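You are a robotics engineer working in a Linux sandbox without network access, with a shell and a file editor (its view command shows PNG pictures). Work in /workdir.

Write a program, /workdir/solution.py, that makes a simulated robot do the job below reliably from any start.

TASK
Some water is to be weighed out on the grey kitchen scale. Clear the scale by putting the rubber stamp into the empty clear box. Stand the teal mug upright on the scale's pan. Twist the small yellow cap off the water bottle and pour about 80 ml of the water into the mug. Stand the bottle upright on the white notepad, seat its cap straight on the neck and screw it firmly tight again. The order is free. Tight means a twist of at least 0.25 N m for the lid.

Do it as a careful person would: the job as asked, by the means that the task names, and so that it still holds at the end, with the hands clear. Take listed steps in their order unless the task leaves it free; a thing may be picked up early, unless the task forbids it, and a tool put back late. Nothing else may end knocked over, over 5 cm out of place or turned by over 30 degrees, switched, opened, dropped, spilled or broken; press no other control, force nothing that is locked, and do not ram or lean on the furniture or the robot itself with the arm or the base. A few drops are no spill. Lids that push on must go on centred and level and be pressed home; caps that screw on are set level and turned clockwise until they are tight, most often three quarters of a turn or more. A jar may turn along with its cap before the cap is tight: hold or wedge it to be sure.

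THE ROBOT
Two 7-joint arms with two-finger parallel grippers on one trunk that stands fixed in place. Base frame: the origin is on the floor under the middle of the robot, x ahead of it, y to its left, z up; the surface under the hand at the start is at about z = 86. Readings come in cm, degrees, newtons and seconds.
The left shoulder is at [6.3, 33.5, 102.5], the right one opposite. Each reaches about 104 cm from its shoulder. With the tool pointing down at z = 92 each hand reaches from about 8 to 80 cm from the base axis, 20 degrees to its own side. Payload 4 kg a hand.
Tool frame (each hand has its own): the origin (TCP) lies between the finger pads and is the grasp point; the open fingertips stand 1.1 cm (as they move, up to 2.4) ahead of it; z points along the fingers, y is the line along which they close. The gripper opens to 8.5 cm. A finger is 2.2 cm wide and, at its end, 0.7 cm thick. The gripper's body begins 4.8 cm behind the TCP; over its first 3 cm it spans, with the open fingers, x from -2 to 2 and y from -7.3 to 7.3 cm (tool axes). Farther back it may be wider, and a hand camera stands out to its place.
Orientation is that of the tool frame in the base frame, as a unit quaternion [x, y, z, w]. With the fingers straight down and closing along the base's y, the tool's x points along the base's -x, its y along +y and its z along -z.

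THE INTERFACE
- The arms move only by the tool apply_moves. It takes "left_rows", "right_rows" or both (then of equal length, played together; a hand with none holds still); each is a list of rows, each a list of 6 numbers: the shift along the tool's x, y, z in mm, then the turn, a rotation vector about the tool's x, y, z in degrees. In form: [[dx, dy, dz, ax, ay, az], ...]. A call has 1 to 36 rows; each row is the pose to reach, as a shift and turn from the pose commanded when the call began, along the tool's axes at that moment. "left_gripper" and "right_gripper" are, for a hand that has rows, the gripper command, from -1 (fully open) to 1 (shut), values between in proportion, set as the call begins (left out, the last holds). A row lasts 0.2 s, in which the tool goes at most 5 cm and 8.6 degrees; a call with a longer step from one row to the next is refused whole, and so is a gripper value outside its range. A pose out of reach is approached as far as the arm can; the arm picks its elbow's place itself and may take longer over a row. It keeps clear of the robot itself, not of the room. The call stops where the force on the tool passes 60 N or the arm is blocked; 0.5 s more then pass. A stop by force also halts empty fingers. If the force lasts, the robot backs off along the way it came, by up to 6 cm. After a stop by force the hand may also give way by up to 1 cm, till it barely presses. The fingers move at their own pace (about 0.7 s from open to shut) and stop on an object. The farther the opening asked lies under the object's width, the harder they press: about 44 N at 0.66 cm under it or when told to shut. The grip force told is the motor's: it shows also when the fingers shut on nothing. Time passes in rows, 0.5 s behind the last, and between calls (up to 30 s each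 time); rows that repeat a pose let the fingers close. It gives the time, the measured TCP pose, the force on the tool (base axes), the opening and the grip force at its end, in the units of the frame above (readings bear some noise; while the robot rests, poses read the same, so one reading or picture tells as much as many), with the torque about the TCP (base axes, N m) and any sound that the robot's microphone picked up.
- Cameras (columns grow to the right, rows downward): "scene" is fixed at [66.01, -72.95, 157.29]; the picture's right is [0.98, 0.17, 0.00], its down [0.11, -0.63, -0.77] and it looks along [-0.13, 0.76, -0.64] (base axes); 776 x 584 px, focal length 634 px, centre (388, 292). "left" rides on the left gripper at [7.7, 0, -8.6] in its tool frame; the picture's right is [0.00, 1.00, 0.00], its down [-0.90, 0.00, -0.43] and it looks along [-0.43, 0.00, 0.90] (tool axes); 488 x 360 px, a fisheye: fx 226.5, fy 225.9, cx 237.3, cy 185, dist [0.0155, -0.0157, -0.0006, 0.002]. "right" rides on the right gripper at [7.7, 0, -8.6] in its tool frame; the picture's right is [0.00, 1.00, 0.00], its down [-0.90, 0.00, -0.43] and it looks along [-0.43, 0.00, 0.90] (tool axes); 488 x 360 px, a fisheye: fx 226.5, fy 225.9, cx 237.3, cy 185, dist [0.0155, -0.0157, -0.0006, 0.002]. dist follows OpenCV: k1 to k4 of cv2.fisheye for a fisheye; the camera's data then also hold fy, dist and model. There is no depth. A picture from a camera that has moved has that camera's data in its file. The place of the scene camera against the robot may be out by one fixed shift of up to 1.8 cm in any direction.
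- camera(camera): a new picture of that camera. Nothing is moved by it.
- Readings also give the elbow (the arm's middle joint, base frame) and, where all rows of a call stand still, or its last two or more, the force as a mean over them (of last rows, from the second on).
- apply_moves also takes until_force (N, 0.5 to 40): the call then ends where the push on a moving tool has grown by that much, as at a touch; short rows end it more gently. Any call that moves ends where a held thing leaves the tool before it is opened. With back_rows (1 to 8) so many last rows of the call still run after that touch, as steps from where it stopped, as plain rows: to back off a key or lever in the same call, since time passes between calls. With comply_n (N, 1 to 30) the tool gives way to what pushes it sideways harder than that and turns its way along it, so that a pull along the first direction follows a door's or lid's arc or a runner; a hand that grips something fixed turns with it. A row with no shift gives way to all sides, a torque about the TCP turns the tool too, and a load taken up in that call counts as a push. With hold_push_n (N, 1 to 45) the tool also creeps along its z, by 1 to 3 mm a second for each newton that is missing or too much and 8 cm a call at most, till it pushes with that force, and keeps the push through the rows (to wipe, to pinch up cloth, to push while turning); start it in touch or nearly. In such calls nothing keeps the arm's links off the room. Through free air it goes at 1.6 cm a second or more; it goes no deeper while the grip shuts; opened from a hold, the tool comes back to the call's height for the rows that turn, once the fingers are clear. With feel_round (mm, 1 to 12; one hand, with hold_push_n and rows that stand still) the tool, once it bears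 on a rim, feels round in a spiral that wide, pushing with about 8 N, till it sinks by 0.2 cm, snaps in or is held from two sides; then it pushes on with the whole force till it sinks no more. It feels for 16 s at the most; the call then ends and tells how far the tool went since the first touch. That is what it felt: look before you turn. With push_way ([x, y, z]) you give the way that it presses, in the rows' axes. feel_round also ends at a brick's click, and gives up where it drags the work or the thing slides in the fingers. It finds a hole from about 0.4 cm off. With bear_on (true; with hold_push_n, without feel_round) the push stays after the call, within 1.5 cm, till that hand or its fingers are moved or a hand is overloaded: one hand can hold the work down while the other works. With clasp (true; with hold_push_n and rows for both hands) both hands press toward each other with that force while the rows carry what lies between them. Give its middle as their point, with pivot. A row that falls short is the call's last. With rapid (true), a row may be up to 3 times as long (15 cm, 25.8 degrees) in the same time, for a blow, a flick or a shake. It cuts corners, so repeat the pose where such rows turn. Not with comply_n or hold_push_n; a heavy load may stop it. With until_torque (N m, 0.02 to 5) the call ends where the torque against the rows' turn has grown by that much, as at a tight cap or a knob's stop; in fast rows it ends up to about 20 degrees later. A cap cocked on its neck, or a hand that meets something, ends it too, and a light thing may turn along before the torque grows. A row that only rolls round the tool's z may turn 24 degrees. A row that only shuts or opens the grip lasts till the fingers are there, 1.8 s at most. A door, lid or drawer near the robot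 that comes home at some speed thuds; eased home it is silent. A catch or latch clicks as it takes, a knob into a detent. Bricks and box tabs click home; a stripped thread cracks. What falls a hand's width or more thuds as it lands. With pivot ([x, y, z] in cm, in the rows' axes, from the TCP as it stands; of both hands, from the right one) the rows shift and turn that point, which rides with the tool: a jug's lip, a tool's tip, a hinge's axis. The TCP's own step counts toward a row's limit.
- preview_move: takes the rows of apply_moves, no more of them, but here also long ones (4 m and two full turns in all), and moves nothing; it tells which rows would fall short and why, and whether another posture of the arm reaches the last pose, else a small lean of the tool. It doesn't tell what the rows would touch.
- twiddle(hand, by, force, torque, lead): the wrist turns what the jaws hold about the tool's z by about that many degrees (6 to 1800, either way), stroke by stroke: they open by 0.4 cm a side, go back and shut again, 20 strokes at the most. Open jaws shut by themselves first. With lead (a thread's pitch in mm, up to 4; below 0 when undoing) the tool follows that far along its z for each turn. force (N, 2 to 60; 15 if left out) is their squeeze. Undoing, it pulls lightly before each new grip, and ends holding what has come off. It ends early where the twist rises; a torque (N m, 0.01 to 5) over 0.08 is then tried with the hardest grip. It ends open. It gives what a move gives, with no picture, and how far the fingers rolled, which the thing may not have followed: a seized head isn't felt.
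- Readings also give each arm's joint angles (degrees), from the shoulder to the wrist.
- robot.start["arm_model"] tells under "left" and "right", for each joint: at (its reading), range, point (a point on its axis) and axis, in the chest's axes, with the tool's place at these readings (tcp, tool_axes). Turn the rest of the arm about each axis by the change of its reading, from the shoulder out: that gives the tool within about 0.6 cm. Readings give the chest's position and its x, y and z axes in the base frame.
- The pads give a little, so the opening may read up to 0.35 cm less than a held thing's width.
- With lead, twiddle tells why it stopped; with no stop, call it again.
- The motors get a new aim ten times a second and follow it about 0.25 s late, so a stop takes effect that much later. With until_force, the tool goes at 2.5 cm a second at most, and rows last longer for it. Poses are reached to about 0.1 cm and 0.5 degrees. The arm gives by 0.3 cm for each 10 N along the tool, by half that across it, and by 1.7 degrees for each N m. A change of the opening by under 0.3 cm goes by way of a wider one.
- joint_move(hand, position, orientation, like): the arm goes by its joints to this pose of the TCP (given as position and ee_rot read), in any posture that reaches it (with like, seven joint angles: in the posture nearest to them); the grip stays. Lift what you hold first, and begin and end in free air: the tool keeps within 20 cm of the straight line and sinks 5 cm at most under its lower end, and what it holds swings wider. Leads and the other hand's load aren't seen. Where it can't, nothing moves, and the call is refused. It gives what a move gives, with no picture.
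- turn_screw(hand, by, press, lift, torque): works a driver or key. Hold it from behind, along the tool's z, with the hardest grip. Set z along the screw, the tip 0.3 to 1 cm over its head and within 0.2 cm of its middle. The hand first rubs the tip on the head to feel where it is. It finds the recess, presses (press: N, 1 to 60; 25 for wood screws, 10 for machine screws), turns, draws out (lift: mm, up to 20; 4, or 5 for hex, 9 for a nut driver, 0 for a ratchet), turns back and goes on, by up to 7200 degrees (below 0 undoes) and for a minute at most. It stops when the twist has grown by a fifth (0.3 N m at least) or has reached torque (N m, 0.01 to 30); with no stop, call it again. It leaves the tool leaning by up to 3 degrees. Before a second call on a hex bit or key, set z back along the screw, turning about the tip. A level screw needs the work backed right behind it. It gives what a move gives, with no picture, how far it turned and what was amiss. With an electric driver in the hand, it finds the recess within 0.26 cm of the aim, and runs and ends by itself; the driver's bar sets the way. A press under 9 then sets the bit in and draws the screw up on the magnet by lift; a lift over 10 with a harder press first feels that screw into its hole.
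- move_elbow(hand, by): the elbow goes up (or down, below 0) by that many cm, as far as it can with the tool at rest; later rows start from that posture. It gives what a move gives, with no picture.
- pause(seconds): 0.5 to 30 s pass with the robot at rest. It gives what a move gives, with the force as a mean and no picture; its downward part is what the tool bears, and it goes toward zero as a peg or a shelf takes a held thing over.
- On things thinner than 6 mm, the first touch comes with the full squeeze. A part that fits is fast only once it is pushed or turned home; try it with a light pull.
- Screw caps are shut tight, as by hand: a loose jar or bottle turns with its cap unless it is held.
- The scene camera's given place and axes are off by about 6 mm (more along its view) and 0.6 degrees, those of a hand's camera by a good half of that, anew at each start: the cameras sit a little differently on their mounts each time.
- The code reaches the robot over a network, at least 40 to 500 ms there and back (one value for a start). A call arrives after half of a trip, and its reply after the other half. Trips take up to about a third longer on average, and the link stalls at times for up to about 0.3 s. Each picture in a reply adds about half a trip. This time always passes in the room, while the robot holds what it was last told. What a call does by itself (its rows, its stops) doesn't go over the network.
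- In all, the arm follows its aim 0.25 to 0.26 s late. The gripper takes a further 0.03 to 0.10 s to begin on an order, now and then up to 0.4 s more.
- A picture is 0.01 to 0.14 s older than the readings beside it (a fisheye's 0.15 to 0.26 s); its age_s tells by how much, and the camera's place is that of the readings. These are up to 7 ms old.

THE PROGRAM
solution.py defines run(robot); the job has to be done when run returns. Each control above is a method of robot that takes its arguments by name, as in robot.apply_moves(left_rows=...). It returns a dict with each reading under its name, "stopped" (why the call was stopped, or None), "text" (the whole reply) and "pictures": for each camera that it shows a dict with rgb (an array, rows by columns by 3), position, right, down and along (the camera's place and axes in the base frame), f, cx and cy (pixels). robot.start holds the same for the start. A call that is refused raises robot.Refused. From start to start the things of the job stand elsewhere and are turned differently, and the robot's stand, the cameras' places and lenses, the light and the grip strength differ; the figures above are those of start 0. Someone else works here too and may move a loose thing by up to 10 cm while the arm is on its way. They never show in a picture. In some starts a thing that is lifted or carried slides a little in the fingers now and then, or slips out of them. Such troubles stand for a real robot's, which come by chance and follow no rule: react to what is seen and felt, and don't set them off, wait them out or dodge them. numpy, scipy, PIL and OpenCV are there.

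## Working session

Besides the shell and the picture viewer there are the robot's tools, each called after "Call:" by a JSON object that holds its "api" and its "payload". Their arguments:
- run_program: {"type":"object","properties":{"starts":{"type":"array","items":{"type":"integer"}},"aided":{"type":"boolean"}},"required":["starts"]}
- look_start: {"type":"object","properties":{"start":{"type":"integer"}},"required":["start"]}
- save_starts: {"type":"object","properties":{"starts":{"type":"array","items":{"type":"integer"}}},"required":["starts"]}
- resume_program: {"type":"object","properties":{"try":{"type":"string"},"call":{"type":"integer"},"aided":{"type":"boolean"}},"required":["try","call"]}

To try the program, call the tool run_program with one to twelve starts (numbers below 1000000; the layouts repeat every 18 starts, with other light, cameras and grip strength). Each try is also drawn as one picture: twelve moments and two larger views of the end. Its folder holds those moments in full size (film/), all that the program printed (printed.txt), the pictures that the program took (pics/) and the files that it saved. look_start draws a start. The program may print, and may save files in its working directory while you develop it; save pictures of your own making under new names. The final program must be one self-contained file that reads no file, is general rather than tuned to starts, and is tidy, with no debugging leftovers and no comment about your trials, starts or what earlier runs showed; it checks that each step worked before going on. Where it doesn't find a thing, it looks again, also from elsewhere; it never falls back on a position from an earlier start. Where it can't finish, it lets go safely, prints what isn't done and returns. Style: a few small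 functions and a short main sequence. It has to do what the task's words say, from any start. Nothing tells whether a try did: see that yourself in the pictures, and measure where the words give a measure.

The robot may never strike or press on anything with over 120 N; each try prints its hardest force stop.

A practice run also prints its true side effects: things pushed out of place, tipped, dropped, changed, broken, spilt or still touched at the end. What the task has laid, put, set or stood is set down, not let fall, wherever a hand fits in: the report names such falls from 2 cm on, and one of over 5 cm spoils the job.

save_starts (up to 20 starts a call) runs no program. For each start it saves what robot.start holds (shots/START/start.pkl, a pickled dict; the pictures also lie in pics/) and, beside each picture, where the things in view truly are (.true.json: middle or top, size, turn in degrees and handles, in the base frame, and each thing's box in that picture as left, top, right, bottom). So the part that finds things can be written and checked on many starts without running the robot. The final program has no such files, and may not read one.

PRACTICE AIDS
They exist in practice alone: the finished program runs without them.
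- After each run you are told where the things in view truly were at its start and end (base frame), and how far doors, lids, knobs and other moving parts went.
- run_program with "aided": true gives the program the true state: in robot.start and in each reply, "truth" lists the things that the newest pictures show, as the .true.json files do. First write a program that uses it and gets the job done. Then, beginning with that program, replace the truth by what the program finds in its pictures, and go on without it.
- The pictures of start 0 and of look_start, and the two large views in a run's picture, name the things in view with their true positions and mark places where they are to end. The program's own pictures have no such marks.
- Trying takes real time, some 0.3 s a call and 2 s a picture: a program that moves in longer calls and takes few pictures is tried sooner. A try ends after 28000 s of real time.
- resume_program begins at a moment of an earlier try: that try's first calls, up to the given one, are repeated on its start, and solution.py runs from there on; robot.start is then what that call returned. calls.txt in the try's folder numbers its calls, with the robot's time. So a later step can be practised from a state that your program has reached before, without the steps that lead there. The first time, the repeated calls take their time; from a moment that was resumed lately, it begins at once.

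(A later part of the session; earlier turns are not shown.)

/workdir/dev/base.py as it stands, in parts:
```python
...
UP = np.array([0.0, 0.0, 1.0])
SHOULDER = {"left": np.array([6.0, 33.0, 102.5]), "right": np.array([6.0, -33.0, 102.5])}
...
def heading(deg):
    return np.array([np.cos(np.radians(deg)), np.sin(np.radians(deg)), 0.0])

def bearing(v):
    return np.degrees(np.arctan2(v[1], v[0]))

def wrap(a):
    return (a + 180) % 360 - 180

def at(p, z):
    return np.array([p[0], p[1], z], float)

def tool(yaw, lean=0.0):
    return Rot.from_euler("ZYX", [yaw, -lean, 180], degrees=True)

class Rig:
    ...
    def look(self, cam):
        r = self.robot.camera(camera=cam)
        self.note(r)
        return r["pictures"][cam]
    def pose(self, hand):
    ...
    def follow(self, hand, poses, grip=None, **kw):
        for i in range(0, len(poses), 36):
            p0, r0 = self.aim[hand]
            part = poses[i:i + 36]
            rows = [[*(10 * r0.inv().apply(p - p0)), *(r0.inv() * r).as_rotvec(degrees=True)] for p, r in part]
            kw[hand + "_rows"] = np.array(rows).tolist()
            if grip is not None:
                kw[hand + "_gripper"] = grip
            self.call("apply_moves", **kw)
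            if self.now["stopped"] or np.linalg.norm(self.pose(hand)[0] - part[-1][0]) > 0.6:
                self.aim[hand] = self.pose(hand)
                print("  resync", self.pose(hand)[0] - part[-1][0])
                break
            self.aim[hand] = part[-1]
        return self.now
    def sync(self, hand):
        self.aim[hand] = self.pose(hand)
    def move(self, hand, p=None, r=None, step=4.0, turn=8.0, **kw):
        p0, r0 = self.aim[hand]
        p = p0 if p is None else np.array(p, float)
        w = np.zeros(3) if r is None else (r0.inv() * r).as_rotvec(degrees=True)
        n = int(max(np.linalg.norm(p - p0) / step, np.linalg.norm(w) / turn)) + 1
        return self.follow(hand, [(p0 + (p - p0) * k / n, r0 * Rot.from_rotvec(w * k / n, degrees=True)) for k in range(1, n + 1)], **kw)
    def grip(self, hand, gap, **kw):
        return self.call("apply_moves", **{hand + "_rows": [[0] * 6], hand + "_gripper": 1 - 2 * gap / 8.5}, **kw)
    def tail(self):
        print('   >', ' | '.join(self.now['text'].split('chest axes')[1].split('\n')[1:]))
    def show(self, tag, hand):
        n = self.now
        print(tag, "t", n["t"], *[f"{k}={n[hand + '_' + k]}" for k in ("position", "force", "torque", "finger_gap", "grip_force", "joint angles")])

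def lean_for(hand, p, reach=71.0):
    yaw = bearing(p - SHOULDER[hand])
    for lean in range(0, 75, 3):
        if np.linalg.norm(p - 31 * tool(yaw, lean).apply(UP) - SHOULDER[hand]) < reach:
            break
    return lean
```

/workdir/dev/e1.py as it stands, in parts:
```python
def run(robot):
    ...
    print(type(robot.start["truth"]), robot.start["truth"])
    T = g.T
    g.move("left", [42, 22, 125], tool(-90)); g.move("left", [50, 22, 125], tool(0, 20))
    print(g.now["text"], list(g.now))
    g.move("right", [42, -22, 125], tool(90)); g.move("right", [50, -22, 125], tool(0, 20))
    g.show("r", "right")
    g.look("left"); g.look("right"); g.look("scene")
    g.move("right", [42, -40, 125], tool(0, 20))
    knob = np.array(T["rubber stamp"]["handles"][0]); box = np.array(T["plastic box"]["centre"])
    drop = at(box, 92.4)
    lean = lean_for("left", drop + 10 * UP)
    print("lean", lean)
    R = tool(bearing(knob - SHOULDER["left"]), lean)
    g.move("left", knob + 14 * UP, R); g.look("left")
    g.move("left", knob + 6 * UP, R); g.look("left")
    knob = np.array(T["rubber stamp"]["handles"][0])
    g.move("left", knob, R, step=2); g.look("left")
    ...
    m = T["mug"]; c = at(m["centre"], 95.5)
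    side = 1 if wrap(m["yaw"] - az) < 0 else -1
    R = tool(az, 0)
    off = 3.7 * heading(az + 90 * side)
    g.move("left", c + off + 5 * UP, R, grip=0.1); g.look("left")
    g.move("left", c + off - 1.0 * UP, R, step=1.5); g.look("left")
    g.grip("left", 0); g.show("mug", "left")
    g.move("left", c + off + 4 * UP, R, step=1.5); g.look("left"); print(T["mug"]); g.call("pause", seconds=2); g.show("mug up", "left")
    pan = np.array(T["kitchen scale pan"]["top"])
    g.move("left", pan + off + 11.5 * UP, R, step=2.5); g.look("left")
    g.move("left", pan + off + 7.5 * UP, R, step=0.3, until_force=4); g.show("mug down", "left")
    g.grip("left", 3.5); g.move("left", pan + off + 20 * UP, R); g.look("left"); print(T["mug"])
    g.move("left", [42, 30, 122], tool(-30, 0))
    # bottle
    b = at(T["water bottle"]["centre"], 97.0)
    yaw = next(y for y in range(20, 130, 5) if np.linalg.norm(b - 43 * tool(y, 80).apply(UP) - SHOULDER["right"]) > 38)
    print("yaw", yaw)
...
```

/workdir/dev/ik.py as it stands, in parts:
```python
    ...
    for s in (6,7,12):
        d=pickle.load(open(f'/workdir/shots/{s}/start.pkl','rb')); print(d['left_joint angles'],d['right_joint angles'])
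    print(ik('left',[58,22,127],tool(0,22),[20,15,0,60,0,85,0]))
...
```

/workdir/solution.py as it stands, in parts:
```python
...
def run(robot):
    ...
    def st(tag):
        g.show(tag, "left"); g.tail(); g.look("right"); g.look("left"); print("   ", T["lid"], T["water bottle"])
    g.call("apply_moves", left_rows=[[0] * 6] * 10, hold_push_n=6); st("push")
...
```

```bash
cd /workdir && cat > dev/e4.py <<'EOF'
import time, json
MAIN = ["rubber stamp", "plastic box", "mug", "kitchen scale pan", "water bottle", "notepad", "lid"]

class Log(Rig):
    def __init__(self, robot):
        self.rec = []; self.n = 0; self.held = set()
        super().__init__(robot)
    def note(self, r):
        for t in r.get("truth") or []:
            o = self.T.get(t["name"]); k = "centre" if "centre" in t else "top"
            if o and t["name"] not in self.held and np.linalg.norm(np.subtract(o[k], t[k])) > 0.35:
                print("  MOVED", self.n, r.get("t"), t["name"], o[k], o.get("yaw"), "->", t[k], t.get("yaw"), "L", self.now["left_position"], "R", self.now["right_position"])
        super().note(r)
    def call(self, name, **kw):
        t0 = time.time(); self.n += 1
        r = super().call(name, **kw)
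        self.rec.append(dict(n=self.n, name=name, real=time.time() - t0, **{k: v for k, v in r.items() if k not in ("pictures", "text")}))
        extra = [k for k in r if "sound" in k or "hear" in k]
        if extra: print("  SOUND", {k: r[k] for k in extra})
        return r
    def see(self, cam, tag):
        t0 = time.time(); self.n += 1
        self.look(cam)
        self.rec.append(dict(n=self.n, name="camera", cam=cam, tag=tag, real=time.time() - t0, T=dict(self.T), now={k: v for k, v in self.now.items() if k.startswith(("left_", "right_"))}))
    def rel(self, hand, name):
        p, r = self.pose(hand); t = self.T[name]
        print("   rel", self.n, self.now["t"], name, r.inv().apply(np.array(t["centre"]) - p), "tilt", t["tilt"], "gap", self.now[hand + "_finger_gap"], self.now[hand + "_grip_force"])

def run(robot):
    g = Log(robot)
    try:
        job(g)
    finally:
        json.dump(g.rec, open("log.json", "w"), default=lambda a: a.tolist())

def job(g):
    T = g.T
    for hand, y in (("left", 22), ("right", -22)):
        g.call("joint_move", hand=hand, position=[52, y, 128], orientation=tool(0, 25).as_quat().tolist(), like=[15, 19, 0, 46, 6, 94, -14]); g.sync(hand); g.show("survey", hand)
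    g.see("left", "survey"); g.see("right", "survey"); g.see("scene", "survey")
    g.move("right", [50, -55, 125], tool(0, 20))
    knob = lambda: np.array(T["rubber stamp"]["handles"][0])
    drop = lambda: at(T["plastic box"]["centre"], 92.5)
    lean = lean_for("left", drop() + 10 * UP)
    R = tool(bearing(knob() - SHOULDER["left"]), lean); z = R.apply(UP)
    g.move("left", knob() + 8 * UP - 6 * z, R); g.see("left", "stamp hover")
    g.move("left", knob() - 6 * z, R); g.see("left", "stamp near")
    g.move("left", knob(), R, step=2); g.see("left", "stamp at")
    g.held.add("rubber stamp")
    g.grip("left", 0); g.rel("left", "rubber stamp")
    g.move("left", g.aim["left"][0] + 8 * UP, step=2); g.rel("left", "rubber stamp"); g.see("left", "stamp up")
    az = bearing(drop() - SHOULDER["left"]); R = tool(az, lean)
    g.move("left", drop() + 10 * UP - 13 * heading(az), R); g.see("left", "box near"); g.rel("left", "rubber stamp")
    g.move("left", drop() + 9 * UP, R); g.see("left", "box over"); g.rel("left", "rubber stamp"); g.show("box", "left")
    g.move("left", drop() + 2 * UP, R, step=2)
    g.move("left", drop() - 1 * UP, R, step=0.3, until_force=3); g.rel("left", "rubber stamp")
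    g.grip("left", 5.5); g.move("left", drop() + 10 * UP - 4 * heading(az), R); g.see("left", "box done")
    g.held.clear()
    mug = lambda: at(T["mug"]["centre"], T["mug"]["foot_top_z"][1]) - 1.9 * heading(T["mug"]["yaw"])
    az = bearing(mug() - SHOULDER["left"])
    g.move("left", g.aim["left"][0] + 6 * UP - 12 * heading(az))
    p = mug() + 14 * UP - 5 * heading(az)
    g.move("left", p, tool(az, max(15, lean_for("left", p)))); g.see("left", "mug hover")
    side = 1 if wrap(T["mug"]["yaw"] - az) < 0 else -1
    lean = lean_for("left", mug() + 6 * UP)
    R = tool(az, lean); off = 3.6 * heading(az + 90 * side)
    g.move("left", mug() + off + 5 * UP, R, grip=0.1); g.see("left", "mug near")
    g.move("left", mug() + off + 5 * UP, R)
    g.move("left", mug() + off - 0.8 * UP, R, step=1.5); g.see("left", "mug at")
    g.held.add("mug")
    g.grip("left", 0); g.show("mug", "left"); g.rel("left", "mug")
    g.move("left", g.aim["left"][0] + 4 * UP, R, step=1.5); g.see("left", "mug up"); g.rel("left", "mug")
    pan = lambda: np.array(T["kitchen scale pan"]["top"])
    g.move("left", pan() + off + 11 * UP, R, step=2.5); g.see("left", "mug over"); g.rel("left", "mug")
    g.move("left", pan() + off + 7.5 * UP, R, step=0.3, until_force=4); g.rel("left", "mug")
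    g.grip("left", 3.5); g.move("left", pan() + off + 17 * UP, R)
    g.held.clear()
    g.move("left", pan() + [-8, 2, 24], tool(-25, 20)); g.see("left", "mug done")
    g.move("left", [45, 30, 120], tool(-30, 0))
    bottle = lambda: at(T["water bottle"]["centre"], 98.0)
    b = bottle()
    yaw = min(range(int(bearing(b - SHOULDER["right"])), 86), key=lambda y: abs(np.linalg.norm(b - 31 * tool(y, 82).apply(UP) - SHOULDER["right"]) - 55))
    R = tool(yaw, 82); back = -heading(yaw)
    g.call("joint_move", hand="right", position=(b + 14 * back + 20 * UP).tolist(), orientation=R.as_quat().tolist(), like=[-60, 60, -65, 100, -30, 60, 110]); g.sync("right")
    g.show("r above", "right"); g.see("right", "bottle above")
    g.move("right", bottle() + 14 * back, R); g.show("r pre", "right"); g.see("right", "bottle pre")
    g.move("right", bottle() + 6 * back, R, step=2); g.see("right", "bottle near")
    g.move("right", bottle(), R, step=2); g.see("right", "bottle at")
    g.held |= {"water bottle", "lid"}
    g.grip("right", 0); g.rel("right", "water bottle")
    g.move("right", g.aim["right"][0] + 3.5 * UP, R, step=1.5); g.rel("right", "water bottle")
    spot = at(pan() - [21, 0, 0], 98.0)
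    R = tool(100, 82)
    g.move("right", spot + 3.5 * UP, R, step=2.5); g.show("spot", "right"); g.rel("right", "water bottle")
    g.move("right", spot - 1 * UP, R, step=0.3, until_force=6); g.rel("right", "water bottle"); g.see("right", "bottle held")
    g.grip("right", 8); g.see("right", "bottle open"); g.grip("right", 0); g.rel("right", "water bottle")
    g.move("left", at(spot, 113), tool(-130), grip=-0.3); g.see("left", "cap a"); g.show("a", "left")
    g.move("left", None, tool(49), turn=22); g.see("left", "cap b"); g.show("b", "left")
    cap = np.array(T["lid"]["centre"])
    g.move("left", cap + 1.6 * UP, step=1); g.see("left", "cap at"); g.see("right", "cap at")
    g.call("twiddle", hand="left", by=-900, force=20, torque=1.5, lead=-3); g.tail(); g.sync("left"); g.show("off", "left"); g.rel("left", "lid")
    g.see("right", "cap off")
    lp, lR = g.aim["left"]
    g.move("left", lp + 4 * UP, step=1); g.rel("left", "lid"); g.see("left", "cap up"); g.see("right", "cap up")
    j7 = g.now["left_joint angles"][6]
    g.follow("left", [(lp + 4 * UP, lR * Rot.from_euler("z", -j7 * k / 9, degrees=True)) for k in range(1, 10)])
    disp = pan() + [-10.4, 1, 0]
    g.move("left", at(disp + [-3, 20, 0], 112), tool(-70, 20)); g.rel("left", "lid")
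    for d, y, l in (([-3, 18, 12], -80, 40), ([4, 16, 8], -100, 45), ([-8, 14, 10], -55, 35)):
        g.move("left", disp + d, tool(y, l)); g.see("left", "display"); g.show("disp", "left"); g.rel("left", "lid")
    p, R = g.aim["right"]
    lip = R.inv().apply(at(T["water bottle"]["centre"], T["water bottle"]["foot_top_z"][1]) - p)
    m = mug(); d = heading(10)
    def pose(th):
        r = Rot.from_rotvec(th * heading(100), degrees=True) * R
        s, c = np.sin(np.radians(th)), np.cos(np.radians(th))
        return at(m - max(1.3, 22 - 21.3 * s) * d, max(m[2] + 3.6, 90 + 21.3 * c + 3.2 * s)) - r.apply(lip), r
    g.move("right", p + 4 * UP, step=1)
    g.move("right", *pose(0), step=1.5)
    g.follow("right", [pose(t) for t in np.arange(3, 67, 3)]); g.rel("right", "water bottle"); g.show("tilt", "right")
    g.see("right", "tilt"); g.see("left", "tilt")
    g.follow("right", [pose(t) for t in np.arange(64, -1, -4)]); g.rel("right", "water bottle")
    g.move("right", p + 4 * UP, step=1.5)
    g.move("right", p - 1 * UP, R, step=0.3, until_force=6); g.rel("right", "water bottle"); g.see("right", "back")
    g.move("left", at(disp + [-8, 16, 0], 114), tool(-45)); g.rel("left", "lid")
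    g.move("left", lp + 4 * UP); g.see("left", "recap high"); g.rel("left", "lid")
    off = at(np.subtract(T["water bottle"]["centre"], T["lid"]["centre"]), T["water bottle"]["foot_top_z"][1] + 0.4 - T["lid"]["foot_top_z"][0])
    g.move("left", g.aim["left"][0] + off + [0.2, 0, 0], step=1); g.see("right", "recap"); g.see("left", "recap")
    g.call("apply_moves", left_rows=[[0] * 6] * 3, hold_push_n=8, feel_round=5); g.tail(); g.show("felt", "left"); print(T["lid"]); g.see("right", "seated")
    g.call("twiddle", hand="left", by=900, force=30, torque=0.6, lead=3); g.tail(); g.sync("left"); print(T["lid"]); g.see("right", "tight")
    g.move("left", g.aim["left"][0] + 6 * UP, grip=-1)
    g.move("left", [45, 30, 120])
    pad = lambda: at(T["notepad"]["centre"], 98.8)
    g.move("right", g.aim["right"][0] + 3.5 * UP, step=1.5)
    b = pad()
    yaw = min(range(int(bearing(b - SHOULDER["right"])), 96), key=lambda y: abs(np.linalg.norm(b - 31 * tool(y, 82).apply(UP) - SHOULDER["right"]) - 55))
    g.move("right", pad() + 2.7 * UP, tool(yaw, 82), step=2.5); g.see("right", "pad over"); g.see("left", "pad over"); g.rel("right", "water bottle")
    g.move("right", pad() - 1.5 * UP, step=0.3, until_force=6); g.show("pad", "right")
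    g.grip("right", 8.5)
    g.move("right", g.aim["right"][0] - 9 * heading(yaw), step=2); g.see("right", "end")
EOF
cat dev/base.py dev/e4.py > solution.py
```

```text
(no output)
```

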